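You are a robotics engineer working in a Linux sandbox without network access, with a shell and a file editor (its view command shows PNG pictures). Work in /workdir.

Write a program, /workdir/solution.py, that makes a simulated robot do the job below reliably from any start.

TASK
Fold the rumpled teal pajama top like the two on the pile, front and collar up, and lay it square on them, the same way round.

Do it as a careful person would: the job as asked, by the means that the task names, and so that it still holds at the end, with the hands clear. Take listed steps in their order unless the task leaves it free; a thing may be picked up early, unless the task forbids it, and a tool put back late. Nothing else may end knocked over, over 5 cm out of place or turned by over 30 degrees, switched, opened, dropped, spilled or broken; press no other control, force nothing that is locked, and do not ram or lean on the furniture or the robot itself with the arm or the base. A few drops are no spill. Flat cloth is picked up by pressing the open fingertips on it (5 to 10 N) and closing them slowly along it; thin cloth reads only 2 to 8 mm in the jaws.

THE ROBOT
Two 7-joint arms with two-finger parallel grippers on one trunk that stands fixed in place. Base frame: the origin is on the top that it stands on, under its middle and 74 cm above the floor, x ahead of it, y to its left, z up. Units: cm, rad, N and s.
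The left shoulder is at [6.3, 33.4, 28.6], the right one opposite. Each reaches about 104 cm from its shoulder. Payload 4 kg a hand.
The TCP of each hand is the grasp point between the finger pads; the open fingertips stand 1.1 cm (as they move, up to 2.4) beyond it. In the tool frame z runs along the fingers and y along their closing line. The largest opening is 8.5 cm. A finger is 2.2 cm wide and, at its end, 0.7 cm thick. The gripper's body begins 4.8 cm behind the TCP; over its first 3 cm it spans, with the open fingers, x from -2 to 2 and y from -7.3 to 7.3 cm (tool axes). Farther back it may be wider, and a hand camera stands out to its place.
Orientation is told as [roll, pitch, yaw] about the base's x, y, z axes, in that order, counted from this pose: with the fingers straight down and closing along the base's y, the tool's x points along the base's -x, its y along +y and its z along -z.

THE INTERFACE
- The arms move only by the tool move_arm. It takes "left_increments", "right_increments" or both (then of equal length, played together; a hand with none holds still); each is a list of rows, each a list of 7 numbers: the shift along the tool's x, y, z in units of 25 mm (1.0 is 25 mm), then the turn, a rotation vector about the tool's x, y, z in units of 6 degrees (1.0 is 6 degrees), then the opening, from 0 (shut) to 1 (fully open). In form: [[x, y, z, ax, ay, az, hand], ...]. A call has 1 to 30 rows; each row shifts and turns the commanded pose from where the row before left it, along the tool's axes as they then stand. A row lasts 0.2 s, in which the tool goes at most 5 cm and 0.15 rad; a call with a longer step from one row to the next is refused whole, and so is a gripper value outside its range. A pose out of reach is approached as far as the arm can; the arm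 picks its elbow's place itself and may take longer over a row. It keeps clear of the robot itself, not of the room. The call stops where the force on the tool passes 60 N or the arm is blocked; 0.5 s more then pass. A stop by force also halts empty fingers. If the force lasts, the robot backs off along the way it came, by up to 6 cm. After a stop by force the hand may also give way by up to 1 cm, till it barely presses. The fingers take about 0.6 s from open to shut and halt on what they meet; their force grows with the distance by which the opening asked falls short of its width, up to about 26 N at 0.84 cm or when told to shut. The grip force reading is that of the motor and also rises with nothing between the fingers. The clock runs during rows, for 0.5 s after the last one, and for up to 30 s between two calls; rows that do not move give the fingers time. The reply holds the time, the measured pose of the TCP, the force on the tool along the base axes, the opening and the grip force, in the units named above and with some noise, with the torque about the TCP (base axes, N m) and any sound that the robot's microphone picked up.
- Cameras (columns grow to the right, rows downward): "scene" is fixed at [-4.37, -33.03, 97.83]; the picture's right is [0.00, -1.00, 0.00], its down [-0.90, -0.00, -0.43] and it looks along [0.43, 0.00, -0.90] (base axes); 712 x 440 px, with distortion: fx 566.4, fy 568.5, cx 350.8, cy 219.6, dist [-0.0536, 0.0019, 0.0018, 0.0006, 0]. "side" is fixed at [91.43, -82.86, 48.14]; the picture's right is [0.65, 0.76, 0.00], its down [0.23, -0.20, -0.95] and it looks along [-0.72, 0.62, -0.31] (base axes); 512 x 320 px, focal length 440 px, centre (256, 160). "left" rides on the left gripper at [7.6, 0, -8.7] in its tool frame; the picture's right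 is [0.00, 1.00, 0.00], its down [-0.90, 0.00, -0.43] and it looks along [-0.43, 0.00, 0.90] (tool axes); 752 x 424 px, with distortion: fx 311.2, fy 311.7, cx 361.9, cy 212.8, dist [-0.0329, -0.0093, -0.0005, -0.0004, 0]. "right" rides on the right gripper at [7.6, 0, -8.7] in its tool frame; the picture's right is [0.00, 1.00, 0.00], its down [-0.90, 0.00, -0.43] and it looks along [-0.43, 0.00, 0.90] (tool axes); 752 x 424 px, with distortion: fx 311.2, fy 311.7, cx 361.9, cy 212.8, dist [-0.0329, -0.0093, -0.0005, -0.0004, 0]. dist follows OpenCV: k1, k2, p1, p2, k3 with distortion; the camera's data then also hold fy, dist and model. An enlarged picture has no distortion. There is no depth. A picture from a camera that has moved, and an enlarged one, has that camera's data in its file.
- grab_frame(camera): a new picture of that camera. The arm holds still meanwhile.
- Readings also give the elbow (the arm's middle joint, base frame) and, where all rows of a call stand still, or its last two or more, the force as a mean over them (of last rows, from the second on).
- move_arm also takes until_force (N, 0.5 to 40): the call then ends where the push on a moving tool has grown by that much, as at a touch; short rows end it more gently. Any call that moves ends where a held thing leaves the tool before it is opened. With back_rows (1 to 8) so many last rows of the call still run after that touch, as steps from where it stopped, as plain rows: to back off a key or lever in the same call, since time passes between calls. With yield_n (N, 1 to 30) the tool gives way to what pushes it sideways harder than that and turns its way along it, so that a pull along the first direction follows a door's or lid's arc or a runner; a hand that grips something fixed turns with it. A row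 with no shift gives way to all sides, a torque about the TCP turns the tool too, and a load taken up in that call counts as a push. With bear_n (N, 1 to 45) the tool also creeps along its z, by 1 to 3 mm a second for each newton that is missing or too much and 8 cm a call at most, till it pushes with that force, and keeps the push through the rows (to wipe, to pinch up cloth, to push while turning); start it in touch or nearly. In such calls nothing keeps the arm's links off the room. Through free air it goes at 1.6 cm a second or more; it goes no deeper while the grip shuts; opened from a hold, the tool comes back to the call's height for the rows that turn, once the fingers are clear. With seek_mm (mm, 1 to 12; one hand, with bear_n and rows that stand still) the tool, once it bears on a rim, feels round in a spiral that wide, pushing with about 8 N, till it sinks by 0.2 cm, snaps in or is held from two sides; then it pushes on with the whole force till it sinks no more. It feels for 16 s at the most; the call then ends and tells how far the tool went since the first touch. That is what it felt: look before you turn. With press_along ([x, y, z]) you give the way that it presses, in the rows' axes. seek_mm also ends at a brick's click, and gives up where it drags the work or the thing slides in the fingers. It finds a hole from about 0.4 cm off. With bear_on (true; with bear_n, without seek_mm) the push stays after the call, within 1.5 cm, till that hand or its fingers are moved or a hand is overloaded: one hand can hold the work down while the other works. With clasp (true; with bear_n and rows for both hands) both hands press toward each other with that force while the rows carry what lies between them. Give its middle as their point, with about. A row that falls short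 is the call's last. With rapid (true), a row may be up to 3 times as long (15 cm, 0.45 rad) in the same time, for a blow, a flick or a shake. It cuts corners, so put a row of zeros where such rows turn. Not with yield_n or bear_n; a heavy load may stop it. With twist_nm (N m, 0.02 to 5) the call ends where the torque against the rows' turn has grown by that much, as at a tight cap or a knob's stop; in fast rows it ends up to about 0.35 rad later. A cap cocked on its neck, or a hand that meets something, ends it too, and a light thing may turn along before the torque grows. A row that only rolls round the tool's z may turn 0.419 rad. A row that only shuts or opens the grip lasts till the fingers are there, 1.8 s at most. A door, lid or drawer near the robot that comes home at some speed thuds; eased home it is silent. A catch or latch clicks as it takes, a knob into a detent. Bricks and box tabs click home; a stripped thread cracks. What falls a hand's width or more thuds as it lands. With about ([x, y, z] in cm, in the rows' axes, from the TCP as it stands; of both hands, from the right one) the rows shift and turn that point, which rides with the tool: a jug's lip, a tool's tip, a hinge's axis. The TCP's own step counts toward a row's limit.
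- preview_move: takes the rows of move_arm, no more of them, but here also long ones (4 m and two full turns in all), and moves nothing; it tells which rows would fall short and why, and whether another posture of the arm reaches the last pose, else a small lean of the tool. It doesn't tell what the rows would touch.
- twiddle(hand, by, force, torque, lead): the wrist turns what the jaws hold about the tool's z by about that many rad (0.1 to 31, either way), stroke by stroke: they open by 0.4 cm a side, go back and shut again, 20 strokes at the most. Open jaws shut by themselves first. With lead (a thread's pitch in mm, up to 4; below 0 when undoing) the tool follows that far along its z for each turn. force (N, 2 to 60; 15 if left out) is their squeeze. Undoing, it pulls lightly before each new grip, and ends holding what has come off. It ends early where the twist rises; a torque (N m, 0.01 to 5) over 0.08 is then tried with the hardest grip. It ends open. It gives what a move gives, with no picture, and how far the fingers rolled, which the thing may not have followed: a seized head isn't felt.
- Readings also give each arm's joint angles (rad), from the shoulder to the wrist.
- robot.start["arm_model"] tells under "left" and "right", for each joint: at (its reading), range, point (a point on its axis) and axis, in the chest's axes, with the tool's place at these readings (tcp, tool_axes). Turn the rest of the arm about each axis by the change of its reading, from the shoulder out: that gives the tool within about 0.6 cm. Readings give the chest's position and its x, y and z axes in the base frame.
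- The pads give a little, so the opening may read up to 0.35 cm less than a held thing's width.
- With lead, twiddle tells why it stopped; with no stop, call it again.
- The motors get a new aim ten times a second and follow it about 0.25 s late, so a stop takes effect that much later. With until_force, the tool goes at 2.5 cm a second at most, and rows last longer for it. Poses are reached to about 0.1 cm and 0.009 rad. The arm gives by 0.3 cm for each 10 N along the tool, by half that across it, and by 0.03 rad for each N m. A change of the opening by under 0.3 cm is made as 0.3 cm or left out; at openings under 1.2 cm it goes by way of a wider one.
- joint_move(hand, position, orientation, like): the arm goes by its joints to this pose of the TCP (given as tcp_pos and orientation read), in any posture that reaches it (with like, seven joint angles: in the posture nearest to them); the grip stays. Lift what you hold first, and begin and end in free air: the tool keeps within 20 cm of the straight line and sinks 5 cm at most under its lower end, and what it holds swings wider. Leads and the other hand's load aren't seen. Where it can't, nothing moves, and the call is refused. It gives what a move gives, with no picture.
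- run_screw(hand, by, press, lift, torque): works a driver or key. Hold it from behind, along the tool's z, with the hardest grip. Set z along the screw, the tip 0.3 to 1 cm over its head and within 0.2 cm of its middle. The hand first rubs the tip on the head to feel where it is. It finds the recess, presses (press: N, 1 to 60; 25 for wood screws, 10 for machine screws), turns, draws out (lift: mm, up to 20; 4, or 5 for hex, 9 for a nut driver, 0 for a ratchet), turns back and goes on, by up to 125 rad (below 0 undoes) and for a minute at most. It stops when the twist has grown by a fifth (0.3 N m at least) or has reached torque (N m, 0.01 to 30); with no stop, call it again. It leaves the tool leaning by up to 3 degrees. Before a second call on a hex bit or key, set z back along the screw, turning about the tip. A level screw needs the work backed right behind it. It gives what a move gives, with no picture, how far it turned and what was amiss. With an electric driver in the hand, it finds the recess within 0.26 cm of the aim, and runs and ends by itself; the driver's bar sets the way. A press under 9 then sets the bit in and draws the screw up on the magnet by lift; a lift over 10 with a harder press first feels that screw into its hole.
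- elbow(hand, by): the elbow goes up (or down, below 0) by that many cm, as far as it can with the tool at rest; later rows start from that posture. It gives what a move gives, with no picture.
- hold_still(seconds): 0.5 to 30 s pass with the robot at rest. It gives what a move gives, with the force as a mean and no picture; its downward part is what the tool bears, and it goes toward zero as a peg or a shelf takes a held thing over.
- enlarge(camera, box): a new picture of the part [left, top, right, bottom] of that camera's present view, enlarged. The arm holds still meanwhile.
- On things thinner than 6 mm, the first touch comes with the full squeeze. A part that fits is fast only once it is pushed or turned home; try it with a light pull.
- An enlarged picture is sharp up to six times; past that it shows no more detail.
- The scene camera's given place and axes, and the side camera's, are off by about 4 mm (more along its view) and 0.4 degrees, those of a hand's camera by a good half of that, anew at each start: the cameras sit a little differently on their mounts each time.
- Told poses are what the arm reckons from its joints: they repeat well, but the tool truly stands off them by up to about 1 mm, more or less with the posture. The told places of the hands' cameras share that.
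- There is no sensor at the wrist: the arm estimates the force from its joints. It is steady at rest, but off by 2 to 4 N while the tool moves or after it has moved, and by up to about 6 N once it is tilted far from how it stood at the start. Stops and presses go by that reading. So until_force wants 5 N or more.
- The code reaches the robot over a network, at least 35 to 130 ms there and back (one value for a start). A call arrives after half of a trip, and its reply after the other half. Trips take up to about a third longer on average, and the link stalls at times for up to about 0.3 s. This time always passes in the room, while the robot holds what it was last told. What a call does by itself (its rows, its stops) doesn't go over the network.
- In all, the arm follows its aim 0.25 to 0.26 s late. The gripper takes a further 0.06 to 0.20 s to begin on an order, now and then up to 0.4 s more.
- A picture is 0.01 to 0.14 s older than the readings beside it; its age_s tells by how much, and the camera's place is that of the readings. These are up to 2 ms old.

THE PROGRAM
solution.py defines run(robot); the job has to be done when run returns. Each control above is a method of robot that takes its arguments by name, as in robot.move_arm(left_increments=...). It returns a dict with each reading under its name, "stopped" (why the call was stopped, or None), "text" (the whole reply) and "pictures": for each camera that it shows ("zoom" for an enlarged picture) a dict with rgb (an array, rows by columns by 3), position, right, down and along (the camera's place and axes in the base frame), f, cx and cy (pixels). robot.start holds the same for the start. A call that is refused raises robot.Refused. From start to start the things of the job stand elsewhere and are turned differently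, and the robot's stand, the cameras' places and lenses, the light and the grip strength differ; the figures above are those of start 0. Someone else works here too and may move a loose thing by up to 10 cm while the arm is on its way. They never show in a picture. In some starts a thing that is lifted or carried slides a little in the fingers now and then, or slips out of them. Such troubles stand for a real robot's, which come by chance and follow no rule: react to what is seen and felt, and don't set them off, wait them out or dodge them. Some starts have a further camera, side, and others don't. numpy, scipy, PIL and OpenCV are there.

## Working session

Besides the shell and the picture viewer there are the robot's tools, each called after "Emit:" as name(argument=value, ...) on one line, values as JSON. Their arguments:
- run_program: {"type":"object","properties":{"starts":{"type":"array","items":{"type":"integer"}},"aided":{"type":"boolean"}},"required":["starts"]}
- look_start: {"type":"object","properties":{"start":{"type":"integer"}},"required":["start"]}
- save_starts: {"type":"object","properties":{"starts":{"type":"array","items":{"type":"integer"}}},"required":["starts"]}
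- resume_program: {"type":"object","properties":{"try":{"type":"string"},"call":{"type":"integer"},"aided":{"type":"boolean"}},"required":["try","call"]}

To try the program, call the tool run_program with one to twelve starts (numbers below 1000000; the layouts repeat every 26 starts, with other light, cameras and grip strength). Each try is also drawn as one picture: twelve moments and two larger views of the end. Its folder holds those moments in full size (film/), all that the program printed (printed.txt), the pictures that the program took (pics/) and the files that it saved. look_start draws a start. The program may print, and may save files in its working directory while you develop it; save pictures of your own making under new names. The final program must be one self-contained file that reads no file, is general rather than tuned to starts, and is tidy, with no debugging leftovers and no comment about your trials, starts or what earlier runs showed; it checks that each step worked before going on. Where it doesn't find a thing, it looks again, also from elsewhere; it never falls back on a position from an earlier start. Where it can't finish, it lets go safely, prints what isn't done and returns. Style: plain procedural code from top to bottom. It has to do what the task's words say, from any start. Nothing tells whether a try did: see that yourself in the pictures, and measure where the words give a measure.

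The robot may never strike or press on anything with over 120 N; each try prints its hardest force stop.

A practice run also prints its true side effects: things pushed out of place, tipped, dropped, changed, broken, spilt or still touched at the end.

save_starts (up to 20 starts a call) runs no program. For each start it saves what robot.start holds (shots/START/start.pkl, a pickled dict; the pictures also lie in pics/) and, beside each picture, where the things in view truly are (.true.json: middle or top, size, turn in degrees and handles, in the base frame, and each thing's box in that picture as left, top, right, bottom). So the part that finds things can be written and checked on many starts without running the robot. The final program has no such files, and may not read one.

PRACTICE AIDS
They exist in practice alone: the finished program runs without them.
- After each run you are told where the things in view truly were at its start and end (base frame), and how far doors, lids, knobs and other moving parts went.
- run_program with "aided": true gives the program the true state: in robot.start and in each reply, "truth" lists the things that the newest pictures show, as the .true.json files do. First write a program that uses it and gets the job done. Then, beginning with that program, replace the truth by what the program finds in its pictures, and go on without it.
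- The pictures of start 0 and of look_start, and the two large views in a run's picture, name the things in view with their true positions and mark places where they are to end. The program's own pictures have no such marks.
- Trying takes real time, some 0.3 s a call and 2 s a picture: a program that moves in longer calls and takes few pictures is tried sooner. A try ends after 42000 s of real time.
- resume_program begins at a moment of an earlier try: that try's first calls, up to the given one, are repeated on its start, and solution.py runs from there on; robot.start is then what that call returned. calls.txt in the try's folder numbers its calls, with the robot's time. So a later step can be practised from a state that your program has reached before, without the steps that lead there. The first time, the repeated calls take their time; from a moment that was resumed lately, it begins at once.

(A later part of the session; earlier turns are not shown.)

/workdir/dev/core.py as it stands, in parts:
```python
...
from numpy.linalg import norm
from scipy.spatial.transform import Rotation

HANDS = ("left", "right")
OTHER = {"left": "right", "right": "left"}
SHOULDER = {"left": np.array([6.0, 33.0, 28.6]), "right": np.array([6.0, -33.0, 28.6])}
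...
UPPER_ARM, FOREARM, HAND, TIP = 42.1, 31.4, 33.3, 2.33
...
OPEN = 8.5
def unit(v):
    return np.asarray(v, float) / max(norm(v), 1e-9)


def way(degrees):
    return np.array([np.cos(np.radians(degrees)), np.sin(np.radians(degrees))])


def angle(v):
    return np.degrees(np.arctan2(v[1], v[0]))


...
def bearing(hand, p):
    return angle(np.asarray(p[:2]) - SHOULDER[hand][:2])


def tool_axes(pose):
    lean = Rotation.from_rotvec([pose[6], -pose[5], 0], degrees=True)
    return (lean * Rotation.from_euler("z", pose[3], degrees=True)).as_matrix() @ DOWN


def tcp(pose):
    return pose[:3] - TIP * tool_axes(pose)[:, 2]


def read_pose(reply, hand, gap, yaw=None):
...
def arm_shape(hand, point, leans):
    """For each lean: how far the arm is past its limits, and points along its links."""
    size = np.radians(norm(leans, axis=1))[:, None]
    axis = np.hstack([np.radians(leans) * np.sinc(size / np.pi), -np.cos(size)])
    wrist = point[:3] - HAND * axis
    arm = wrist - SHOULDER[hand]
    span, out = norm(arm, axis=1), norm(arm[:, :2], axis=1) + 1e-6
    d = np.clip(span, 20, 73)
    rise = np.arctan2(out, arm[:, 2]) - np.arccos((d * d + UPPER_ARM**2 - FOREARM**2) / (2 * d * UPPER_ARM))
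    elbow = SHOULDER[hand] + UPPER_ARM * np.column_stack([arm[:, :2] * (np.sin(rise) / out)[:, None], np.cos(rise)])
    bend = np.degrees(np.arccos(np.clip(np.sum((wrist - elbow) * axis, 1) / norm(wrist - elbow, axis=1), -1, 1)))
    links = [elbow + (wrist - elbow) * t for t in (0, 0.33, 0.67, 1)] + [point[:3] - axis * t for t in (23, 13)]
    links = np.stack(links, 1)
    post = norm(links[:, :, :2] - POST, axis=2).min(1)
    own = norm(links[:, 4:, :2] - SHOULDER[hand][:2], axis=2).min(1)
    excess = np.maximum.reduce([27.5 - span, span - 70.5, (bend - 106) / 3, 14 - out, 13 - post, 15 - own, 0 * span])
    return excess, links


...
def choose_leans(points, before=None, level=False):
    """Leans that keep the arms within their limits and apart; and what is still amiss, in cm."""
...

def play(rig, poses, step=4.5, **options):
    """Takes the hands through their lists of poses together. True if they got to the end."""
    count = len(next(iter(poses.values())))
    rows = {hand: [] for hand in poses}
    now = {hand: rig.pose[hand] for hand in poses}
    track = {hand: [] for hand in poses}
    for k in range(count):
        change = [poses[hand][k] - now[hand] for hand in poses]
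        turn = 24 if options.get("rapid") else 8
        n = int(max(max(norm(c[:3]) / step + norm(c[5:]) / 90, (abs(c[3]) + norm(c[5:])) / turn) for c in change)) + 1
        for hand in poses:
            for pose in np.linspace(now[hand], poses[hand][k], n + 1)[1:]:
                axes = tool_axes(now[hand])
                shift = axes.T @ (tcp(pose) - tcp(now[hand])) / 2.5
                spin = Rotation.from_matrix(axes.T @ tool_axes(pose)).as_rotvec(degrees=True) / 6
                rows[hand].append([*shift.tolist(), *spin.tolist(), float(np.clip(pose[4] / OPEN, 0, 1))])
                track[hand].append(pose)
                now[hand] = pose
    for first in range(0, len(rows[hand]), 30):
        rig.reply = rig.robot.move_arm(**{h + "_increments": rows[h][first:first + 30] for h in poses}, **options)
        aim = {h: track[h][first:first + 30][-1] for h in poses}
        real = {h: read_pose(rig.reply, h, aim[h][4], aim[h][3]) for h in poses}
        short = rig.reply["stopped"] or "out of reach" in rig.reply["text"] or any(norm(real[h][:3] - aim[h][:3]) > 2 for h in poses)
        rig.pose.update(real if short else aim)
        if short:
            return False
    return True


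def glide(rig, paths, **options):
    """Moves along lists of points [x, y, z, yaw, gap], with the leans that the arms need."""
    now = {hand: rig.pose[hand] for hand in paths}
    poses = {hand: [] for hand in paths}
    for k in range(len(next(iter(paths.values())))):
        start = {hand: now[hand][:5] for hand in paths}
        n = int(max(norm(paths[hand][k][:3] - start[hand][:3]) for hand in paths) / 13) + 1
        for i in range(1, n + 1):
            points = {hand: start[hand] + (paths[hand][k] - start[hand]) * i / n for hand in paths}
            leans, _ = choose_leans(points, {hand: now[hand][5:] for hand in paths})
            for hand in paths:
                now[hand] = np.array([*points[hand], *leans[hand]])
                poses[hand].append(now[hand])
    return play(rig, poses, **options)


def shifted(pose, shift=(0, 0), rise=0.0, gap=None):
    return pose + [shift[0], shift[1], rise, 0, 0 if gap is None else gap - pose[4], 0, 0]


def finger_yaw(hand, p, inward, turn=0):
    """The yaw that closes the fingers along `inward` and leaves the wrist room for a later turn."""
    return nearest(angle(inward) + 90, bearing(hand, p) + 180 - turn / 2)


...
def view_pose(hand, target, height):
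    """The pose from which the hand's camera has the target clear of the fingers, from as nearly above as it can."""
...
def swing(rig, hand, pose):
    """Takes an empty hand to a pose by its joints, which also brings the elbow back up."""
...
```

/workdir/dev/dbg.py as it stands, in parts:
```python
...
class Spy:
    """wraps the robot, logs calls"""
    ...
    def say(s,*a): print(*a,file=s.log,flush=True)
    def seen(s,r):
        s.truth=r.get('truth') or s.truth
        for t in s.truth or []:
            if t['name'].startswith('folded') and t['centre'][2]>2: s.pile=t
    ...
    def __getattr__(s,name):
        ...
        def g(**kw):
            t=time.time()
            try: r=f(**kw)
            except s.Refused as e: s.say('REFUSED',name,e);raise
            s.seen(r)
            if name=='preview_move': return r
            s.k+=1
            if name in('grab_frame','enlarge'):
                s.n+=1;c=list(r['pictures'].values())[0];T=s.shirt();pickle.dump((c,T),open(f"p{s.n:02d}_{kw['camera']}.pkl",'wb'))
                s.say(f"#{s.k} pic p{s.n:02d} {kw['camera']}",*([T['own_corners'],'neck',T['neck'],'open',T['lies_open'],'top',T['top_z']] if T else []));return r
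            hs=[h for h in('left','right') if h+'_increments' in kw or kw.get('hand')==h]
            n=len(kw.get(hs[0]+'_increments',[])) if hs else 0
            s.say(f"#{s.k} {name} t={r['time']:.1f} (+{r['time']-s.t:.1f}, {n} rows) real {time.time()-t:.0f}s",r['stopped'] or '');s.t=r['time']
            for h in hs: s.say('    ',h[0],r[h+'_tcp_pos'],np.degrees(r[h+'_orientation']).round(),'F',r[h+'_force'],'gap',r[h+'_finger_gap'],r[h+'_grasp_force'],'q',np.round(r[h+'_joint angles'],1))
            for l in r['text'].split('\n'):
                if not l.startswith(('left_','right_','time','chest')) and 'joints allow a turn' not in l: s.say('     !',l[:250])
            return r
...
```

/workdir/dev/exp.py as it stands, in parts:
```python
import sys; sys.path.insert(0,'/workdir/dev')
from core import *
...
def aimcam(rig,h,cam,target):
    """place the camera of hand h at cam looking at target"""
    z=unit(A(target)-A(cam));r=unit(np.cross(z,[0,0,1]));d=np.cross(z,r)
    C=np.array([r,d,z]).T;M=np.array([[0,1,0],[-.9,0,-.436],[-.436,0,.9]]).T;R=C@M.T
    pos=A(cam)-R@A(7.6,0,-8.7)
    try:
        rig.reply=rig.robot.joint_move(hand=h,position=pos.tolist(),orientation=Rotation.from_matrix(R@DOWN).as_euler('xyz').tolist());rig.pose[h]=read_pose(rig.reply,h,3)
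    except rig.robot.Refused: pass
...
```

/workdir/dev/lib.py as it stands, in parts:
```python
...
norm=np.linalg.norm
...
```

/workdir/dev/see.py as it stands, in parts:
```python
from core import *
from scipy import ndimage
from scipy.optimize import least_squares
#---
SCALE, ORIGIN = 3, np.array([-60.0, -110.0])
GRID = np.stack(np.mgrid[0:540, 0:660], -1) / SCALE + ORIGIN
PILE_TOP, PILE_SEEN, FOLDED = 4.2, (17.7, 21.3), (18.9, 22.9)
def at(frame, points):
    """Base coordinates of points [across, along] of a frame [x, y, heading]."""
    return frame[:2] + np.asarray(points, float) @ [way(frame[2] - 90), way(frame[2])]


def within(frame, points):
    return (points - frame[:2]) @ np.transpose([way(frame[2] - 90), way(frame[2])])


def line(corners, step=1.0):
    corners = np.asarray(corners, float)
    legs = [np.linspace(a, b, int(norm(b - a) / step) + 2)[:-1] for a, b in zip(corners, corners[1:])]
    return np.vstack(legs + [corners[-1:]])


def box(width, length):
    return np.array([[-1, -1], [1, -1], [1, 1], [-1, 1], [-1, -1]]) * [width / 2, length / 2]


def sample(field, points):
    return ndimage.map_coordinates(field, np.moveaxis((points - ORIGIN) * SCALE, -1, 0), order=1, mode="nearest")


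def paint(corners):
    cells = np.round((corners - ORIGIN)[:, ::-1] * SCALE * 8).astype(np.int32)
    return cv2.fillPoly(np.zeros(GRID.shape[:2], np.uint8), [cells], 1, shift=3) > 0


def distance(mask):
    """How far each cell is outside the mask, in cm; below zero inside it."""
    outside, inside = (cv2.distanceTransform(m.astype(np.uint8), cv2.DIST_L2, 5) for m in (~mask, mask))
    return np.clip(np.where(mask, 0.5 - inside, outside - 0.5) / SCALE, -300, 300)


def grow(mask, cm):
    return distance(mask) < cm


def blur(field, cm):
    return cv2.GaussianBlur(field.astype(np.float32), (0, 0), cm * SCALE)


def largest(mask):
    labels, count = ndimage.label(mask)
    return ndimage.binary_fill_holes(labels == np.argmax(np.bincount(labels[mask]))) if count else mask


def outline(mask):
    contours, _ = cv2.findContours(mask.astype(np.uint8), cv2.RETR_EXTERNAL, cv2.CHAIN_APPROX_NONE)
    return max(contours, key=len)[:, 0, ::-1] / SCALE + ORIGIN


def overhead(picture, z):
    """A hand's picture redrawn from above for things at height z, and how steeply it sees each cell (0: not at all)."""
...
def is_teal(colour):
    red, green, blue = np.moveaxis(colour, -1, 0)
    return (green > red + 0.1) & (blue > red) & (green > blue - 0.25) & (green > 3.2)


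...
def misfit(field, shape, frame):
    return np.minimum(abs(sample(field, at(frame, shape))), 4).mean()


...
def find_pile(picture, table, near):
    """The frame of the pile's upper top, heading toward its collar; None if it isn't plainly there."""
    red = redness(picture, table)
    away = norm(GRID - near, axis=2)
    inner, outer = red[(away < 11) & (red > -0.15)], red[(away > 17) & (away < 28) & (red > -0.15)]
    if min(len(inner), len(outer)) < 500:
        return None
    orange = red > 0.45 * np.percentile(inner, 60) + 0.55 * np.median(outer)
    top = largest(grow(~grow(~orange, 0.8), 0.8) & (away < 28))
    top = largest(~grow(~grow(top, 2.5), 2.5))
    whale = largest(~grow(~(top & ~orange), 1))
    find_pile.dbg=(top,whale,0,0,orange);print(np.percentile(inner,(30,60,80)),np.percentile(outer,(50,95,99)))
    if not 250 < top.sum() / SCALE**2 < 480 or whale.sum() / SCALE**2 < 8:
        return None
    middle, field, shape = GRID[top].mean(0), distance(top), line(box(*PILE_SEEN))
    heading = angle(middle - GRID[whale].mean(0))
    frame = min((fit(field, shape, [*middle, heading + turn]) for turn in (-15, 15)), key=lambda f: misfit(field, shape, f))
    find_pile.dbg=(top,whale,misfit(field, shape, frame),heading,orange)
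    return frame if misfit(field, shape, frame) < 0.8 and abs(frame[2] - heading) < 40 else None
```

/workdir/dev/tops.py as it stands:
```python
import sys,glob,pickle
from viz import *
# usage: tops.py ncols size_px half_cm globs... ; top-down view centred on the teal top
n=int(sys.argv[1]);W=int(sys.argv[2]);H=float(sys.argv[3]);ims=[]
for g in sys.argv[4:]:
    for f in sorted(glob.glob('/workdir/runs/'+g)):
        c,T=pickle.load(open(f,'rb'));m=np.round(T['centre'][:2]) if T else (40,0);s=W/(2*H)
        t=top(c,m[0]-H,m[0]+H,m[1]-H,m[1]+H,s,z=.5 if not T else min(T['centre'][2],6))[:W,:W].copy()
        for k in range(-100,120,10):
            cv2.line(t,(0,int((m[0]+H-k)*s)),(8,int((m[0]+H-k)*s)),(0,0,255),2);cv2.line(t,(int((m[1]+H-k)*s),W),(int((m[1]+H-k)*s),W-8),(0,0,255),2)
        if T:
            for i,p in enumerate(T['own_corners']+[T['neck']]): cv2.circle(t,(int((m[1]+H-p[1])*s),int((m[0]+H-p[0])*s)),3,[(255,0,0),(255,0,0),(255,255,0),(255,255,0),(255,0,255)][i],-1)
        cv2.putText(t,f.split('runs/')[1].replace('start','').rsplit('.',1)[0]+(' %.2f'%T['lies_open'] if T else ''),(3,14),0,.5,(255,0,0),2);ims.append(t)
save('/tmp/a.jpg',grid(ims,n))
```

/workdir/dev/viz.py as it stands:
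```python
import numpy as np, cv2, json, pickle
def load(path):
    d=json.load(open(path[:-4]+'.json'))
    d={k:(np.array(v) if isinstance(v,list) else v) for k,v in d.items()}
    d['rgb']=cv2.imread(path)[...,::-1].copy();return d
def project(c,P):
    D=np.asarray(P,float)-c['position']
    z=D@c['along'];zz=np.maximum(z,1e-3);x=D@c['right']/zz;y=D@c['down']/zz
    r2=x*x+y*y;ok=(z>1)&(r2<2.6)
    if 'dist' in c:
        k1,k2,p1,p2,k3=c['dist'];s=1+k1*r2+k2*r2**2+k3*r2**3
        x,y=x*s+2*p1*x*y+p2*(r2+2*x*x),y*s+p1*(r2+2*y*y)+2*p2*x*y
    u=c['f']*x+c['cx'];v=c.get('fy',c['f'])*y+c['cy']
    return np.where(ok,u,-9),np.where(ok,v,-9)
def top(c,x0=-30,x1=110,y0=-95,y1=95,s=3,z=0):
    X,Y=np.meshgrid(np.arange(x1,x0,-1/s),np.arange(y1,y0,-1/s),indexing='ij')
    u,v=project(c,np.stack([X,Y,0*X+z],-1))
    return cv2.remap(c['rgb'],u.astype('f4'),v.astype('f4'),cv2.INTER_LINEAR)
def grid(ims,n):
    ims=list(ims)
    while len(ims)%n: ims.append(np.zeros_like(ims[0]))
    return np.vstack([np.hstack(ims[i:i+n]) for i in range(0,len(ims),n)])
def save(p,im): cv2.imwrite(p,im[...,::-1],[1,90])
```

View /tmp/a.jpg

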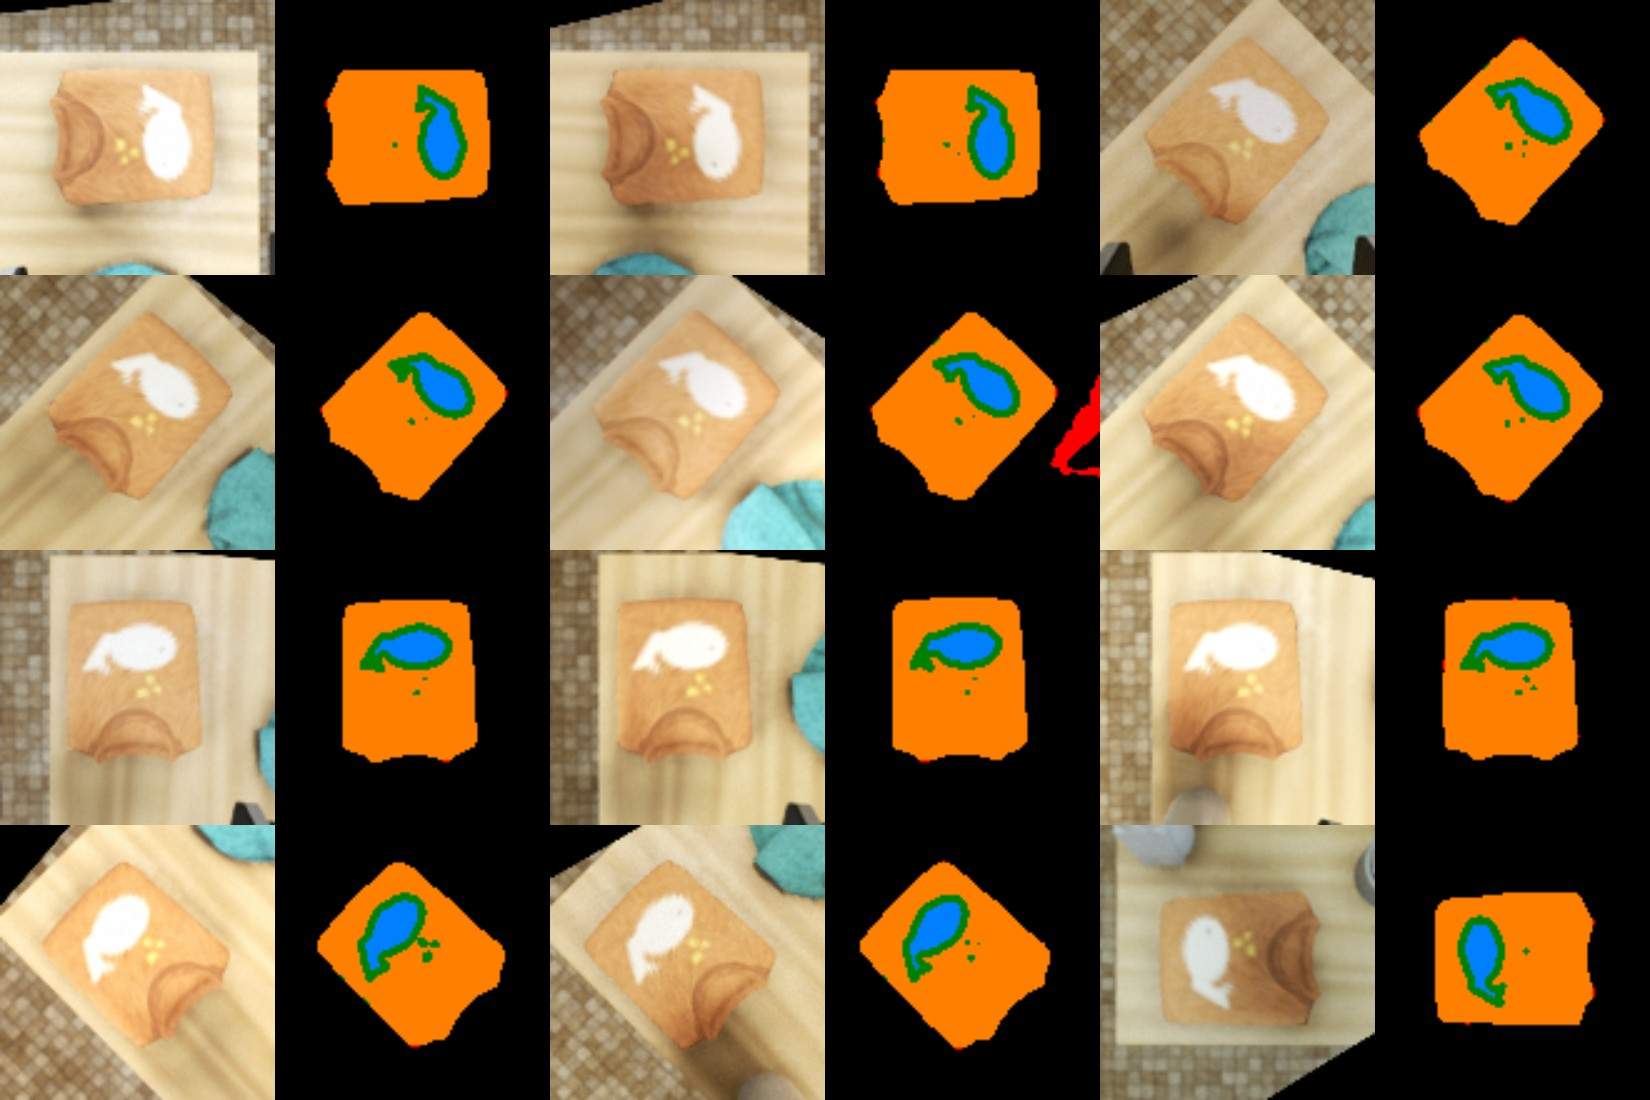

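```bash
cd /workdir/dev; python - <<'E'
s=open('see.py').read()
s=s.replace("    find_pile.dbg=(top,whale,0,0,orange);print(np.percentile(inner,(30,60,80)),np.percentile(outer,(50,95,99)))\n","")
s=s.replace("    find_pile.dbg=(top,whale,misfit(field, shape, frame),heading,orange)\n    return frame if misfit(field, shape, frame) < 0.8 and abs(frame[2] - heading) < 40 else None\n",
"    if misfit(field, shape, frame) > 0.8 or abs(frame[2] - heading) > 40:\n        return None\n    return np.array([*at(frame, [0, 0.5]), frame[2]])\n")
s+='''

def find_top(pictures, table, z):
    """The teal top's outline and print, and the points at which it runs out of sight; None if it isn't seen."""
    colour, steep = overhead(pictures[0], z)
    for picture in pictures[1:]:
        other, steeper = overhead(picture, z)
        colour, steep = np.where((steeper > steep)[..., None], other, colour), np.maximum(steep, steeper)
    teal = (blur(is_teal(colour), 0.3) > 0.5) & (steep > 0.5) & grow(table, 3)
    core = largest(teal & (colour[..., 1] > colour[..., 0] + 0.25) & table)
    if area(core) < 60:
        return None
    near = ndimage.binary_propagation(core, mask=grow(teal, 1.2))
    mask = largest(~grow(~grow(teal & near, 1.2), 1.2))
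    white = (steep > 0.5) & ~teal & (colour[..., 2] > colour[..., 0] - 0.1) & (colour[..., 1] > 4.6)
    rim = outline(mask)
    cut = rim[sample(distance(steep <= 0.5), rim) < 1]
    return SimpleNamespace(mask=mask, field=distance(mask), rim=rim, middle=GRID[mask].mean(0), white=white.astype(float), cut=cut)


def inward(top, point, radius=4.0):
    """The way from a point of the outline into the cloth, and how much of the circle round it is cloth."""
    ring = np.array([r * way(a) for r in np.linspace(1, radius, 6) for a in range(0, 360, 10)])
    inside = sample(top.field, point + ring) < 0
    return unit(ring[inside].sum(0)), inside.mean()


def edge_along(top, start, direction):
    """Where a line from inside the cloth leaves it."""
    points = start + np.outer(np.arange(0, 40, 0.1), direction)
    return points[np.argmax(sample(top.field, points) > 0)]


def fit_box(top, guess, size):
    """The frame and the size of the rectangle that fits the outline."""
    shape = line(box(1, 1), 0.05)
    found = least_squares(lambda v: sample(top.field, at(v, shape * v[3:])), [*guess, *size],
                          loss="cauchy", f_scale=0.6, x_scale=[1, 1, 4, 1, 1]).x
    return found[:3], found[3:]
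'''
s=s.replace("def outline(mask):","def area(mask):\n    return mask.sum() / SCALE**2\n\n\ndef outline(mask):")
s=s.replace("if not 250 < top.sum() / SCALE**2 < 480 or whale.sum() / SCALE**2 < 8:","if not 250 < area(top) < 480 or area(whale) < 8:")
open('see.py','w').write(s)

s=open('core.py').read()
s=s.replace("from scipy.spatial.transform import Rotation\n","from scipy import ndimage\nfrom scipy.optimize import least_squares\nfrom scipy.spatial.transform import Rotation\n")
s=s.replace("wrist = point[:3] - HAND * axis","wrist = point[..., :3] - HAND * axis").replace("[point[:3] - axis * t for t in (23, 13)]","[point[..., :3] - axis * t for t in (23, 13)]")
a=s.index("def play(");b=s.index("def glide(")
s=s[:a]+'''def play(rig, poses, step=4.5):
    """Takes the hands through their lists of poses together. True if they got to the end."""
    goals = [dict(zip(poses, goal)) for goal in zip(*poses.values())]
    for _ in range(10):
        now = {hand: rig.pose[hand] for hand in poses}
        rows = {hand: [] for hand in poses}
        for _ in range(30):
            change = {hand: goals[0][hand] - now[hand] for hand in poses}
            parts = 1 + int(max(max(norm(c[:3]) / step + norm(c[5:]) / 90, (abs(c[3]) + norm(c[5:])) / 8) for c in change.values()))
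            for hand in poses:
                pose, axes = now[hand] + change[hand] / parts, tool_axes(now[hand])
                shift = axes.T @ (tcp(pose) - tcp(now[hand])) / 2.5
                spin = Rotation.from_matrix(axes.T @ tool_axes(pose)).as_rotvec(degrees=True) / 6
                rows[hand].append([*shift.tolist(), *spin.tolist(), float(np.clip(pose[4] / OPEN, 0, 1))])
                now[hand] = pose
            goals = goals[1:] if parts == 1 else goals
            if not goals:
                break
        rig.reply = rig.robot.move_arm(**{hand + "_increments": rows[hand] for hand in poses})
        real = {hand: read_pose(rig.reply, hand, now[hand][4], now[hand][3]) for hand in poses}
        if rig.reply["stopped"]:
            rig.pose.update({hand: shifted(real[hand], gap=0 if holds(rig, hand) else rig.reply[hand + "_finger_gap"]) for hand in poses})
            return False
        short = max(norm(real[hand][:3] - now[hand][:3]) for hand in poses) > 1.5
        rig.pose.update(real if short or "out of reach" in rig.reply["text"] else now)
        if not goals:
            return not short
    return False


def holds(rig, hand):
    return 0.06 < rig.reply[hand + "_finger_gap"] < 1.8 and rig.reply[hand + "_grasp_force"] > 4


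'''+s[b:]
s=s.replace("def glide(rig, paths, **options):","def glide(rig, paths, step=4.5):").replace("return play(rig, poses, **options)","return play(rig, poses, step)")
open('core.py','w').write(s)
E
cat > act.py <<'E'
from see import *
#---
def park(rig, hand, work):
    """Takes an idle hand out to its side, away from where the work is."""
    side = 1 if hand == "left" else -1
    out = way(side * np.clip(side * bearing(hand, work) + 80, 50, 115))
    pose = np.array([*(SHOULDER[hand][:2] + 38 * out), 32, angle(out) + 180, OPEN, *(15 * out)])
    if norm(rig.pose[hand][:2] - pose[:2]) > 12:
        swing(rig, hand, pose)


def snap(rig, target, hand=None, height=55):
    """A picture of a place from above, by the hand that sees it best."""
    poses = {h: view_pose(h, target, height) for h in ([hand] if hand else HANDS)}
    hand = min(poses, key=lambda h: arm_shape(h, poses[h], poses[h][None, 5:])[0][0] * 20 + abs(norm(target - SHOULDER[h][:2]) - 48))
    park(rig, OTHER[hand], target)
    swing(rig, hand, poses[hand])
    play(rig, {hand: [shifted(rig.pose[hand], gap=OPEN)] * 2})
    return rig.robot.grab_frame(camera=hand)["pictures"][hand]


def look(rig, target, z=0.4):
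    """Finds the top near a place, looking again wherever it runs out of sight."""
    pictures = []
    for _ in range(3):
        pictures.append(snap(rig, target))
        top = find_top(pictures, rig.table, z)
        if top is None or len(top.cut) < 3:
            break
        point = top.cut[np.argmax(norm(top.cut - top.middle, axis=1))]
        target = point + 4 * unit(point - top.middle)
    return top


def support(rig, point):
    return PILE_TOP if np.all(abs(within(rig.pile, point)) < np.divide(PILE_SEEN, 2)) else 0.0


def pinch(rig, grips, depth, gap, turns):
    """Presses a finger on the cloth `depth` inside each grip's edge and sweeps the edge up with the other."""
    points = {}
    for hand, (edge, into) in grips.items():
        z = support(rig, edge + into * depth) + 0.12 - 0.1 * min(rig.misses, 2)
        points[hand] = np.array([*(edge + into * (depth - gap / 2)), z, finger_yaw(hand, edge, into, turns[hand]), gap])
    leans, _ = choose_leans(points, level=True)
    drawn_back = 5.67 - np.sqrt(5.7**2 - (gap / 2 - 0.5) ** 2)
    poses = {}
    for hand, point in points.items():
        poses[hand] = shifted(np.array([*point, *leans[hand]]), rise=1.1 * np.sin(np.radians(norm(leans[hand]))) - drawn_back)
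        if OTHER[hand] not in grips:
            park(rig, OTHER[hand], point)
    for hand in sorted(grips, key=lambda h: norm(rig.pose[h][:2] - poses[h][:2])):
        swing(rig, hand, shifted(poses[hand], rise=13))
    down = play(rig, {h: [shifted(poses[h], rise=rise) for rise in (7, 1.6, 0.7, 0)] for h in grips})
    closing = {h: [shifted(poses[h], grips[h][1] * gap / 2 * part, drawn_back * part, left) for part, left in ((0.3, 0.45 * gap), (1, 0))] for h in grips}
    if down and play(rig, closing) and all(holds(rig, hand) for hand in grips):
        rig.misses = 0
        return True
    rig.misses += 1
    let_go(rig, grips)
    return False


def let_go(rig, hands):
    play(rig, {h: [shifted(rig.pose[h], rise=rise, gap=3.5) for rise in (0.3, 0.6, 4, 13)] for h in hands})


def carry(rig, paths, onward, sweep=3.5, step=4.5):
    """Takes the held cloth along the paths, then opens and strokes the loose end flat. False if that was cut short."""
    release = ((0.3, 0, 1.5), (1, 0, 2.5), (1 + sweep / 2, 0, 2.5), (1 + sweep, 0.2, 2.5), (2 + sweep, 4, 2.5), (2 + sweep, 12, 2.5))
    ends = {h: [paths[h][-1] + [*(onward[h] * s), rise, 0, gap] for s, rise, gap in release] for h in paths}
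    if glide(rig, {h: list(paths[h]) + ends[h] for h in paths}, step):
        return True
    if any(holds(rig, hand) for hand in paths):
        glide(rig, {h: [paths[h][-1] + [0, 0, 3, 0, 0]] for h in paths})
    let_go(rig, paths)
    return False
E
cat > ../solution.py <<'E'
import sys; sys.path.insert(0,'/workdir/dev')
from act import *
from dbg import *
def tow(rig,hand,S,size,phi,axle,head,end_z=1.3,ell_back=6.5):
    d=way(S[2]+phi);e=size[1]/2 if abs(phi)==180 else size[0]/2
    edge=edge_along(rig.top,S[:2],d);head=np.array(head)
    if not pinch(rig,{hand:(edge,-d)},3,4,{hand:head[-1]-head[0]}): rig.robot.say('MISS');return
    p=rig.pose[hand];ell=e-3+ell_back
    H=np.array(axle)+ell*way(head).T
    s=np.concatenate([np.cumsum(norm(np.diff(H,axis=0),axis=1)[::-1])[::-1],[0]])
    z=np.interp(sample(distance(paint(at(rig.pile,box(*FOLDED)))),H),[3.5,14.5],[9,2.5])
    z=np.minimum(z,np.interp(s,[0,7,15],[5.4,6.5,9])) if end_z>4 else np.minimum(z,end_z+s*.4)
    W=[np.array([*q,zz,p[3]+a-head[0],0]) for q,zz,a in zip(H,z,head)][1:]
    rig.robot.say('carry',carry(rig,{hand:W},{hand:way(head[-1])},2))
def see(rig,guess,z=1.5):
    rig.top=look(rig,guess[:2],z);S,size=fit_box(rig.top,[*rig.top.middle,guess[2]],(18.5,21.5));rig.robot.say('STACK',S,size,'expected',guess);return S,size
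def run(robot):
    robot=Spy(robot);r=robot.hold_still(seconds=.5)
    T,F=pickle.load(open('/workdir/dev/worlds.pkl','rb'))[1]
    rig=SimpleNamespace(robot=robot,reply=r,pose={h:read_pose(r,h,r[h+'_finger_gap']) for h in HANDS},table=T,pile=F,misses=0)
    S,size=see(rig,np.array([32,-7.3,151.3]))
    # pivot by 90
    ax=at(S,[0,6.5]);hd=S[2]-180+np.linspace(0,90,13)
    tow(rig,'right',S,size,180,[ax]*13,hd)
    S,size=see(rig,np.array([*(ax+6.5*way(hd[-1])),S[2]+90]))
    # curve to the pile's left side
    G=np.array([*at(F,[-27,0]),F[2]]);a=at(S,[0,6.5]);b=at(G,[0,6.5]);t=np.linspace(0,1,40)[:,None]
    c1=a-way(S[2])*18;c2=b+way(G[2])*30
    B=(1-t)**3*a+3*t*(1-t)**2*c1+3*t*t*(1-t)*c2+t**3*b;D=3*(1-t)**2*(c1-a)+6*t*(1-t)*(c2-c1)+3*t*t*(b-c2)
    hd=np.degrees(np.unwrap(np.arctan2(D[:,1],D[:,0])));k=[0,1,2,3,4,5,6,7,8,10,12,14,16,19,22,25,28,31,34,37,39]
    tow(rig,'right',S,size,180,B[k],hd[k])
    S,size=see(rig,G)
    a=at(S,[-6.5,0]);b=at(F,[-6.5,0]);t=np.linspace(0,1,10)[:,None];c1=a+way(S[2]-90)*6;c2=b-way(F[2]-90)*16
    B=(1-t)**3*a+3*t*(1-t)**2*c1+3*t*t*(1-t)*c2+t**3*b;D=3*(1-t)**2*(c1-a)+6*t*(1-t)*(c2-c1)+3*t*t*(b-c2)
    tow(rig,'right',S,size,-90,B,np.degrees(np.unwrap(np.arctan2(D[:,1],D[:,0]))),5.4)
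    see(rig,F,5.7)
E
cat > t7.py <<'E'
import glob,pickle,time
from see import *
T,F=pickle.load(open('worlds.pkl','rb'))[1]
for f,z,g in (('015_start18/p02_right',1.5,151),('015_start18/p07_right',5.7,136),('014_start18/p03_right',1,-28)):
    c,_=pickle.load(open(f'/workdir/runs/{f}.pkl','rb'));t=time.time();top=find_top([c],T,z);print(area(top.mask),len(top.cut),fit_box(top,[*top.middle,g],(18.5,21.5 if z>1 else 42)),time.time()-t)
print(F)
E
python t7.py
```

```text
385.3333333333333 0 (array([ 31.4321154 ,  -7.53668153, 152.07456441]), array([19.12725386, 20.26275204])) 0.11762142181396484
390.1111111111111 0 (array([ 83.3054334 , -30.92781785, 136.40116625]), array([18.52634015, 20.92022822])) 0.10658788681030273
690.2222222222222 50 (array([ 42.08631688, -13.24019715, -28.29798063]), array([18.00169515, 38.87514822])) 0.1128990650177002
[ 84.2 -30.9 136. ]
```

Emit:
resume_program(try="015_start18", call=55, aided=true)

```text
start 18: the program ran to its end; ended at 239 s after 28 calls; force stops 0; side effects: none; picture: runs/018_start18/film.png
truly, at the start (base frame, cm): teal pajama top middle [59.6, -45.7, 2.2], its own corners (two of the hem, then the upper outer ends) [[63.8, -49.3, 0.3], [58.9, -45.5, 0.2], [63.9, -40.1, 0.1], [50.9, -54.4, 0.2]], the middle of its top edge [54.5, -42.9, 0.2], 22% lying open
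truly, at the end (base frame, cm): teal pajama top middle [83.5, -32.5, 4.7], its own corners (two of the hem, then the upper outer ends) [[72.4, -27.4, 4.0], [79.7, -24.6, 5.1], [81.1, -35.1, 5.1], [83.9, -37.9, 3.7]], the middle of its top edge [76.7, -24.3, 5.0], 27% lying open; folded pajama top middle [87.3, -27.5, 3.1], turned 46.0 degrees; folded pajama top middle [83.7, -30.3, 1.0], turned 44.0 degrees
```

```bash
cd /workdir/dev; grep -E "STACK|carry|MISS|REFUSED|!|move_arm" ../runs/018_start18/log.txt | cut -c1-220; python tops.py 4 450 22 '018_start18/p0*'
```

```text
#4 move_arm t=176.5 (+1.5, 2 rows) real 1s 
STACK [ 31.71592357  -8.23383043 151.24355505] [18.95675011 20.16669892] expected [ 32.   -7.3 151.3]
#8 move_arm t=188.2 (+1.8, 6 rows) real 13s 
#9 move_arm t=189.1 (+0.9, 2 rows) real 18s 
#10 move_arm t=194.3 (+5.2, 19 rows) real 62s 
carry True
#12 move_arm t=200.8 (+2.3, 2 rows) real 2s 
STACK [ 28.25320702   0.49336851 230.85114044] [18.85276875 20.25695948] expected [ 29.14461938   0.59160977 241.24355505]
#15 move_arm t=207.9 (+1.8, 6 rows) real 11s 
#16 move_arm t=208.8 (+0.9, 2 rows) real 16s 
#17 move_arm t=215.4 (+6.6, 30 rows) real 93s 
#18 move_arm t=218.6 (+3.2, 13 rows) real 33s 
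carry True
#20 move_arm t=224.4 (+1.5, 2 rows) real 1s 
STACK [ 64.53033303 -48.83283505 135.62238496] [18.54206591 20.47517345] expected [ 65.444224   -50.32217461 136.        ]
#23 move_arm t=228.9 (+1.8, 6 rows) real 10s 
#24 move_arm t=229.8 (+0.9, 2 rows) real 15s 
#25 move_arm t=234.4 (+4.6, 19 rows) real 71s 
carry True
#27 move_arm t=239.0 (+1.4, 2 rows) real 1s 
STACK [ 83.45137824 -31.25442054 135.06373404] [19.26750777 19.56132208] expected [ 84.2 -30.9 136. ]
```

View /tmp/a.jpg

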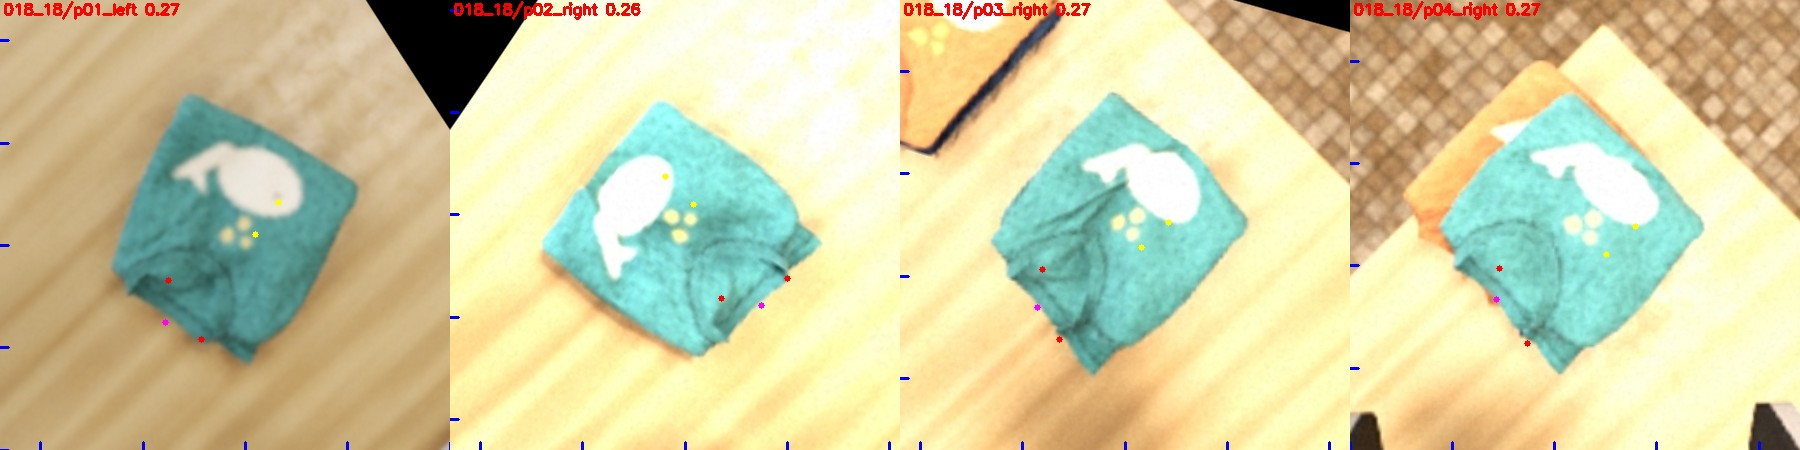

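```bash
cd /workdir/dev; tail -22 ../runs/018_start18/log.txt | cut -c1-220; ls ../runs/018_start18/film; tail -8 ../runs/018_start18/calls.txt | cut -c1-200; cat ../runs/015_start18/printed.txt | tail -3 | cut -c1-600; ls ../runs/015_start18/pics | tail -8
```

```text
carry True
#19 joint_move t=222.9 (+4.3, 0 rows) real 5s 
     r [60.46, -48.87, 44.69] [  0.  14. 164.] F [1.0, -1.3, -0.7] gap 2.52 0.1 q [-0.1  0.5  0.5  0.9 -0.2  1.6  0.1]
#20 move_arm t=224.4 (+1.5, 2 rows) real 1s 
     r [60.48, -48.86, 44.65] [  0.  14. 164.] F [1.2, -1.3, -0.6] gap 8.53 0.0 q [-0.1  0.5  0.5  0.9 -0.2  1.6  0.1]
#21 pic p03 right [[53.8, -43.6, 1.9], [60.6, -41.9, 1.1], [62.8, -51.6, 1.9], [65.2, -54.3, 0.8]] neck [56.9, -41.4, 1.3] open 0.27 top 4.4
STACK [ 64.53033303 -48.83283505 135.62238496] [18.54206591 20.47517345] expected [ 65.444224   -50.32217461 136.        ]
#22 joint_move t=227.1 (+2.7, 0 rows) real 2s 
     r [70.53, -42.65, 15.25] [  0.   0. 136.] F [0.2, -1.5, 1.1] gap 8.53 0.1 q [-0.   1.   0.4  0.8 -0.3  1.4 -0.5]
#23 move_arm t=228.9 (+1.8, 6 rows) real 10s 
     r [70.67, -42.7, 2.97] [  0.   0. 135.] F [-2.5, 0.0, 9.8] gap 4.05 1.4 q [-0.   1.1  0.3  1.  -0.3  1.1 -0.5]
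#24 move_arm t=229.8 (+0.9, 2 rows) real 15s 
     r [69.55, -43.93, 3.15] [ -0.   0. 136.] F [3.4, 0.7, 8.7] gap 0.41 41.1 q [-0.   1.1  0.3  1.  -0.3  1.1 -0.4]
#25 move_arm t=234.4 (+4.6, 19 rows) real 71s 
     r [90.04, -23.49, 19.37] [-26.  24. 130.] F [0.4, 0.3, -0.4] gap 2.48 0.1 q [ 0.3  1.   0.4  0.7 -0.3  0.8 -0.8]
carry True
#26 joint_move t=237.6 (+3.2, 0 rows) real 3s 
     r [72.77, -31.25, 44.01] [   0.   23. -178.] F [1.2, -1.0, -0.8] gap 2.48 0.1 q [ 0.1  0.6  0.3  0.6 -0.2  1.5  0.1]
#27 move_arm t=239.0 (+1.4, 2 rows) real 1s 
     r [72.75, -31.21, 44.05] [   0.   23. -178.] F [0.5, -1.5, -0.1] gap 8.53 0.1 q [ 0.1  0.6  0.3  0.6 -0.2  1.5  0.1]
#28 pic p04 right [[72.4, -27.4, 4.0], [79.7, -24.6, 5.1], [81.1, -35.1, 5.1], [83.9, -37.9, 3.7]] neck [76.7, -24.3, 5.0] open 0.27 top 7.5
STACK [ 83.45137824 -31.25442054 135.06373404] [19.26750777 19.56132208] expected [ 84.2 -30.9 136. ]
00_163s.png
01_175s.png
02_175s.png
03_186s.png
04_186s.png
05_198s.png
06_198s.png
07_215s.png
08_215s.png
09_227s.png
10_227s.png
11_239s.png
76 224.5 s grab_frame
77 227.1 s joint_move
78 228.9 s move_arm
79 229.8 s move_arm
80 234.4 s move_arm
81 237.6 s joint_move
82 239.0 s move_arm
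83 239.0 s grab_frame
087_left.json
087_left.png
090_side.json
090_side.png
091_left.json
091_left.png
097_right.json
097_right.png
```

View /workdir/runs/018_start18/film.png

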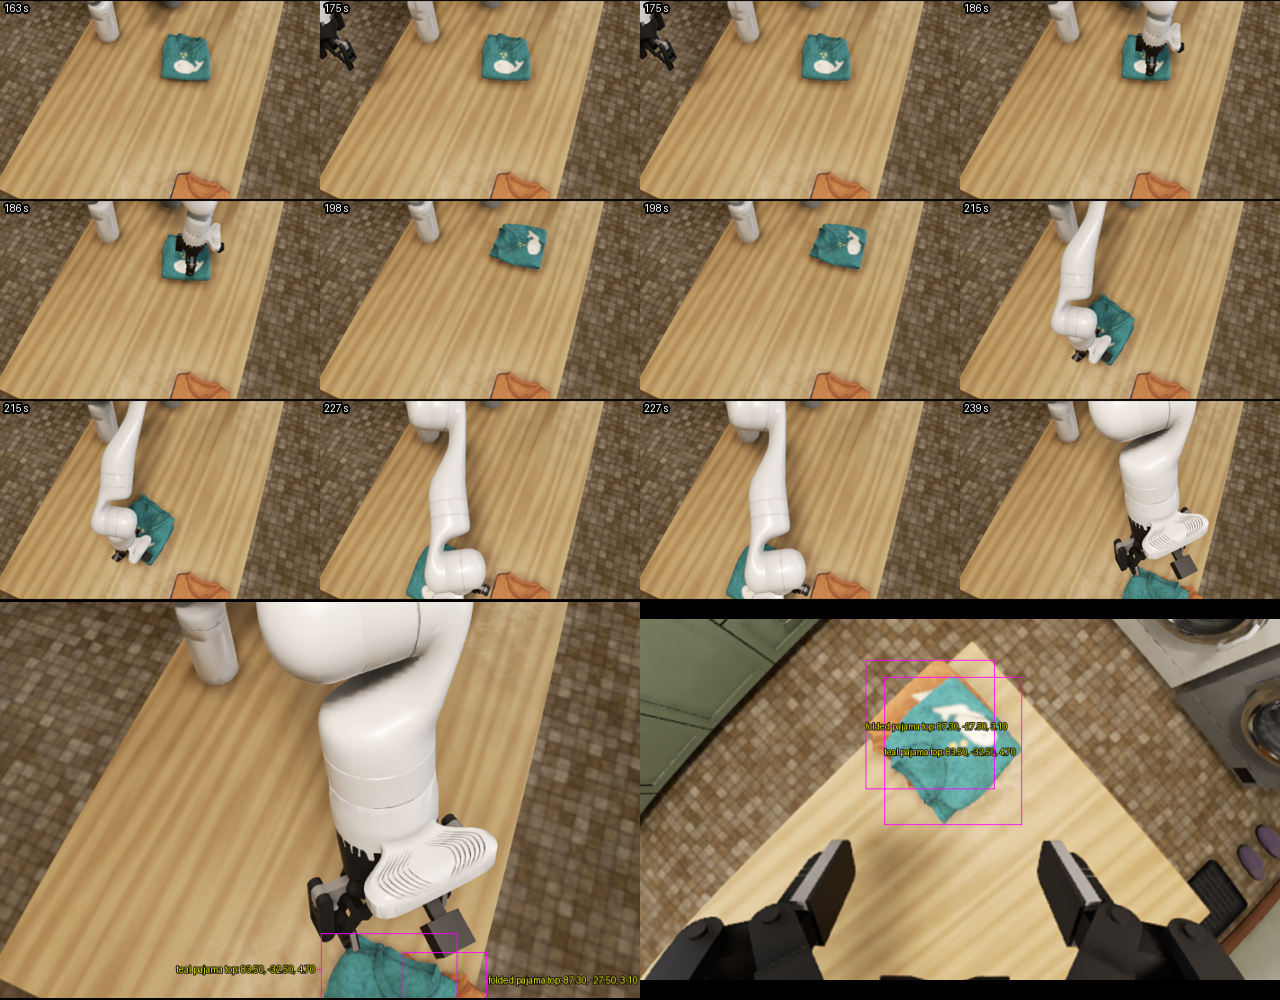

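```bash
cd /workdir; cat > solution.py <<'E'
import sys; sys.path.insert(0,'/workdir/dev')
from act import *
from dbg import *
import exp
def bez(a,c1,c2,b,n):
    t=np.linspace(0,1,n)[:,None]
    B=(1-t)**3*a+3*t*(1-t)**2*c1+3*t*t*(1-t)*c2+t**3*b;D=3*(1-t)**2*(c1-a)+6*t*(1-t)*(c2-c1)+3*t*t*(b-c2)
    return B,np.degrees(np.unwrap(np.arctan2(D[:,1],D[:,0])))
def tow(rig,hand,S,size,phi,axle,head,end_z=1.3,stages=None):
    d=way(S[2]+phi);e=size[1]/2 if abs(phi)==180 else size[0]/2
    edge=edge_along(rig.top,S[:2],d);head=np.array(head)
    if not pinch(rig,{hand:(edge,-d)},3,4,{hand:head[-1]-head[0]}): rig.robot.say('MISS');return
    p=rig.pose[hand];ell=e-3+6.5
    H=np.array(axle)+ell*way(head).T
    s=np.concatenate([np.cumsum(norm(np.diff(H,axis=0),axis=1)[::-1])[::-1],[0]])
    z=np.interp(sample(distance(paint(at(rig.pile,box(*FOLDED)))),H),[3.5,14.5],[9,2.5])
    z=np.minimum(z,np.interp(s,[0,7,15],[5.4,6.5,9])) if end_z>4 else np.minimum(z,end_z+s*.4)
    W=[np.array([*q,zz,p[3]+a-head[0],0]) for q,zz,a in zip(H,z,head)];k=1
    if stages:
        exp.aimcam(rig,'left',(58,-2,30),(80,-40,-4))
        for st in stages:
            k2=np.argmax(s<=st)+1;glide(rig,{hand:W[k:k2]});k=k2
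            rig.robot.grab_frame(camera='left');rig.robot.say('STAGE',s[k-1],within(rig.pile,np.array(rig.robot.pile['centre'][:2])),rig.robot.pile['centre'][2],rig.robot.pile['yaw'],rig.robot.pile['tilt'])
        k=len(W)-1
    rig.robot.say('carry',carry(rig,{hand:W[k:]},{hand:way(head[-1])},2))
def see(rig,guess,z=1.5):
    rig.top=look(rig,guess[:2],z);S,size=fit_box(rig.top,[*rig.top.middle,guess[2]],(18.5,21.5));rig.robot.say('STACK',S,size,'expected',guess,rig.robot.pile);return S,size
def run(robot):
    robot=Spy(robot);r=robot.hold_still(seconds=.5)
    T,F=pickle.load(open('/workdir/dev/worlds.pkl','rb'))[1]
    rig=SimpleNamespace(robot=robot,reply=r,pose={h:read_pose(r,h,r[h+'_finger_gap']) for h in HANDS},table=T,pile=F,misses=0)
    S,size=see(rig,np.array([32,-7.3,151.3]))
    G=np.array([*at(F,[-27,0]),F[2]]);a=at(S,[0,6.5]);b=at(G,[0,6.5])
    tow(rig,'right',S,size,180,*bez(a,a-way(S[2])*8,b+way(G[2])*25,b,14))
    S,size=see(rig,G)
    a=at(S,[-6.5,0]);b=at(F,[-6.5,0])
    tow(rig,'right',S,size,-90,*bez(a,a+way(S[2]-90)*9,b-way(F[2]-90)*9,b,14),5.4,(15,9,5,2.5,0))
    see(rig,F,5.7)
E
```

```text
(no output)
```

Emit:
resume_program(try="015_start18", call=55, aided=true)

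```text
start 18: the program ran to its end; ended at 236 s after 32 calls; force stops 0; side effects: none; picture: runs/019_start18/film.png
truly, at the start (base frame, cm): teal pajama top middle [59.6, -45.7, 2.2], its own corners (two of the hem, then the upper outer ends) [[63.8, -49.3, 0.3], [58.9, -45.5, 0.2], [63.9, -40.1, 0.1], [50.9, -54.4, 0.2]], the middle of its top edge [54.5, -42.9, 0.2], 22% lying open
truly, at the end (base frame, cm): teal pajama top middle [83.5, -32.6, 4.4], its own corners (two of the hem, then the upper outer ends) [[72.7, -27.5, 4.0], [79.7, -24.5, 5.1], [81.0, -35.2, 4.8], [83.9, -38.1, 3.3]], the middle of its top edge [76.8, -23.9, 5.3], 27% lying open; folded pajama top middle [86.8, -27.1, 3.1], turned 50.0 degrees; folded pajama top middle [84.8, -28.2, 1.0], turned 47.0 degrees
```

```bash
cd /workdir/dev; grep -E "STACK|STAGE|carry|MISS|REFUSED|!" ../runs/019_start18/log.txt | cut -c1-260; python - <<'E'
import glob,pickle
from viz import *
ims=[]
for f in sorted(glob.glob('/workdir/runs/019_start18/p0[3-7]*')):
    c,T=pickle.load(open(f,'rb'));u,v=project(c,np.array([78,-36,4.]));u,v=int(u),int(v)
    ims.append(cv2.resize(c['rgb'][max(v-80,0):max(v-80,0)+160,u-150:u+150],None,fx=2,fy=2,interpolation=2))
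save('/tmp/a.jpg',grid(ims,3))
E
```

```text
STACK [ 31.7167903   -8.22584408 151.32884305] [18.99690847 20.15370908] expected [ 32.   -7.3 151.3] None
carry True
STACK [ 63.7268905  -48.10607186 134.88112686] [18.67631143 20.41703233] expected [ 65.444224   -50.32217461 136.        ] {'name': 'folded pajama top', 'centre': [84.2, -30.8, 3.1], 'size': [18.9, 22.9, 2.1], 'yaw': 46.0, 'tilt': 0, 'foot_top_z': [2.1, 4.2]}
STAGE 14.608496095341557 [0.07193398 0.06946584] 3.1 46.0 0
STAGE 8.428014231653117 [0.07193398 0.06946584] 3.1 46.0 0
STAGE 4.258981779654313 [ 0.70699909 -0.01234071] 3.1 46.0 0
STAGE 2.1439643760334133 [2.55013299 0.23837306] 3.1 48.0 0
STAGE 0.0 [4.539603   0.76941833] 3.1 50.0 0
carry True
STACK [ 83.59195768 -31.07888424 132.66932476] [18.57711308 19.48595333] expected [ 84.2 -30.9 136. ] {'name': 'folded pajama top', 'centre': [86.8, -27.1, 3.1], 'size': [18.9, 22.9, 2.1], 'yaw': 50.0, 'tilt': 0, 'foot_top_z': [2.1, 4.2]}
```

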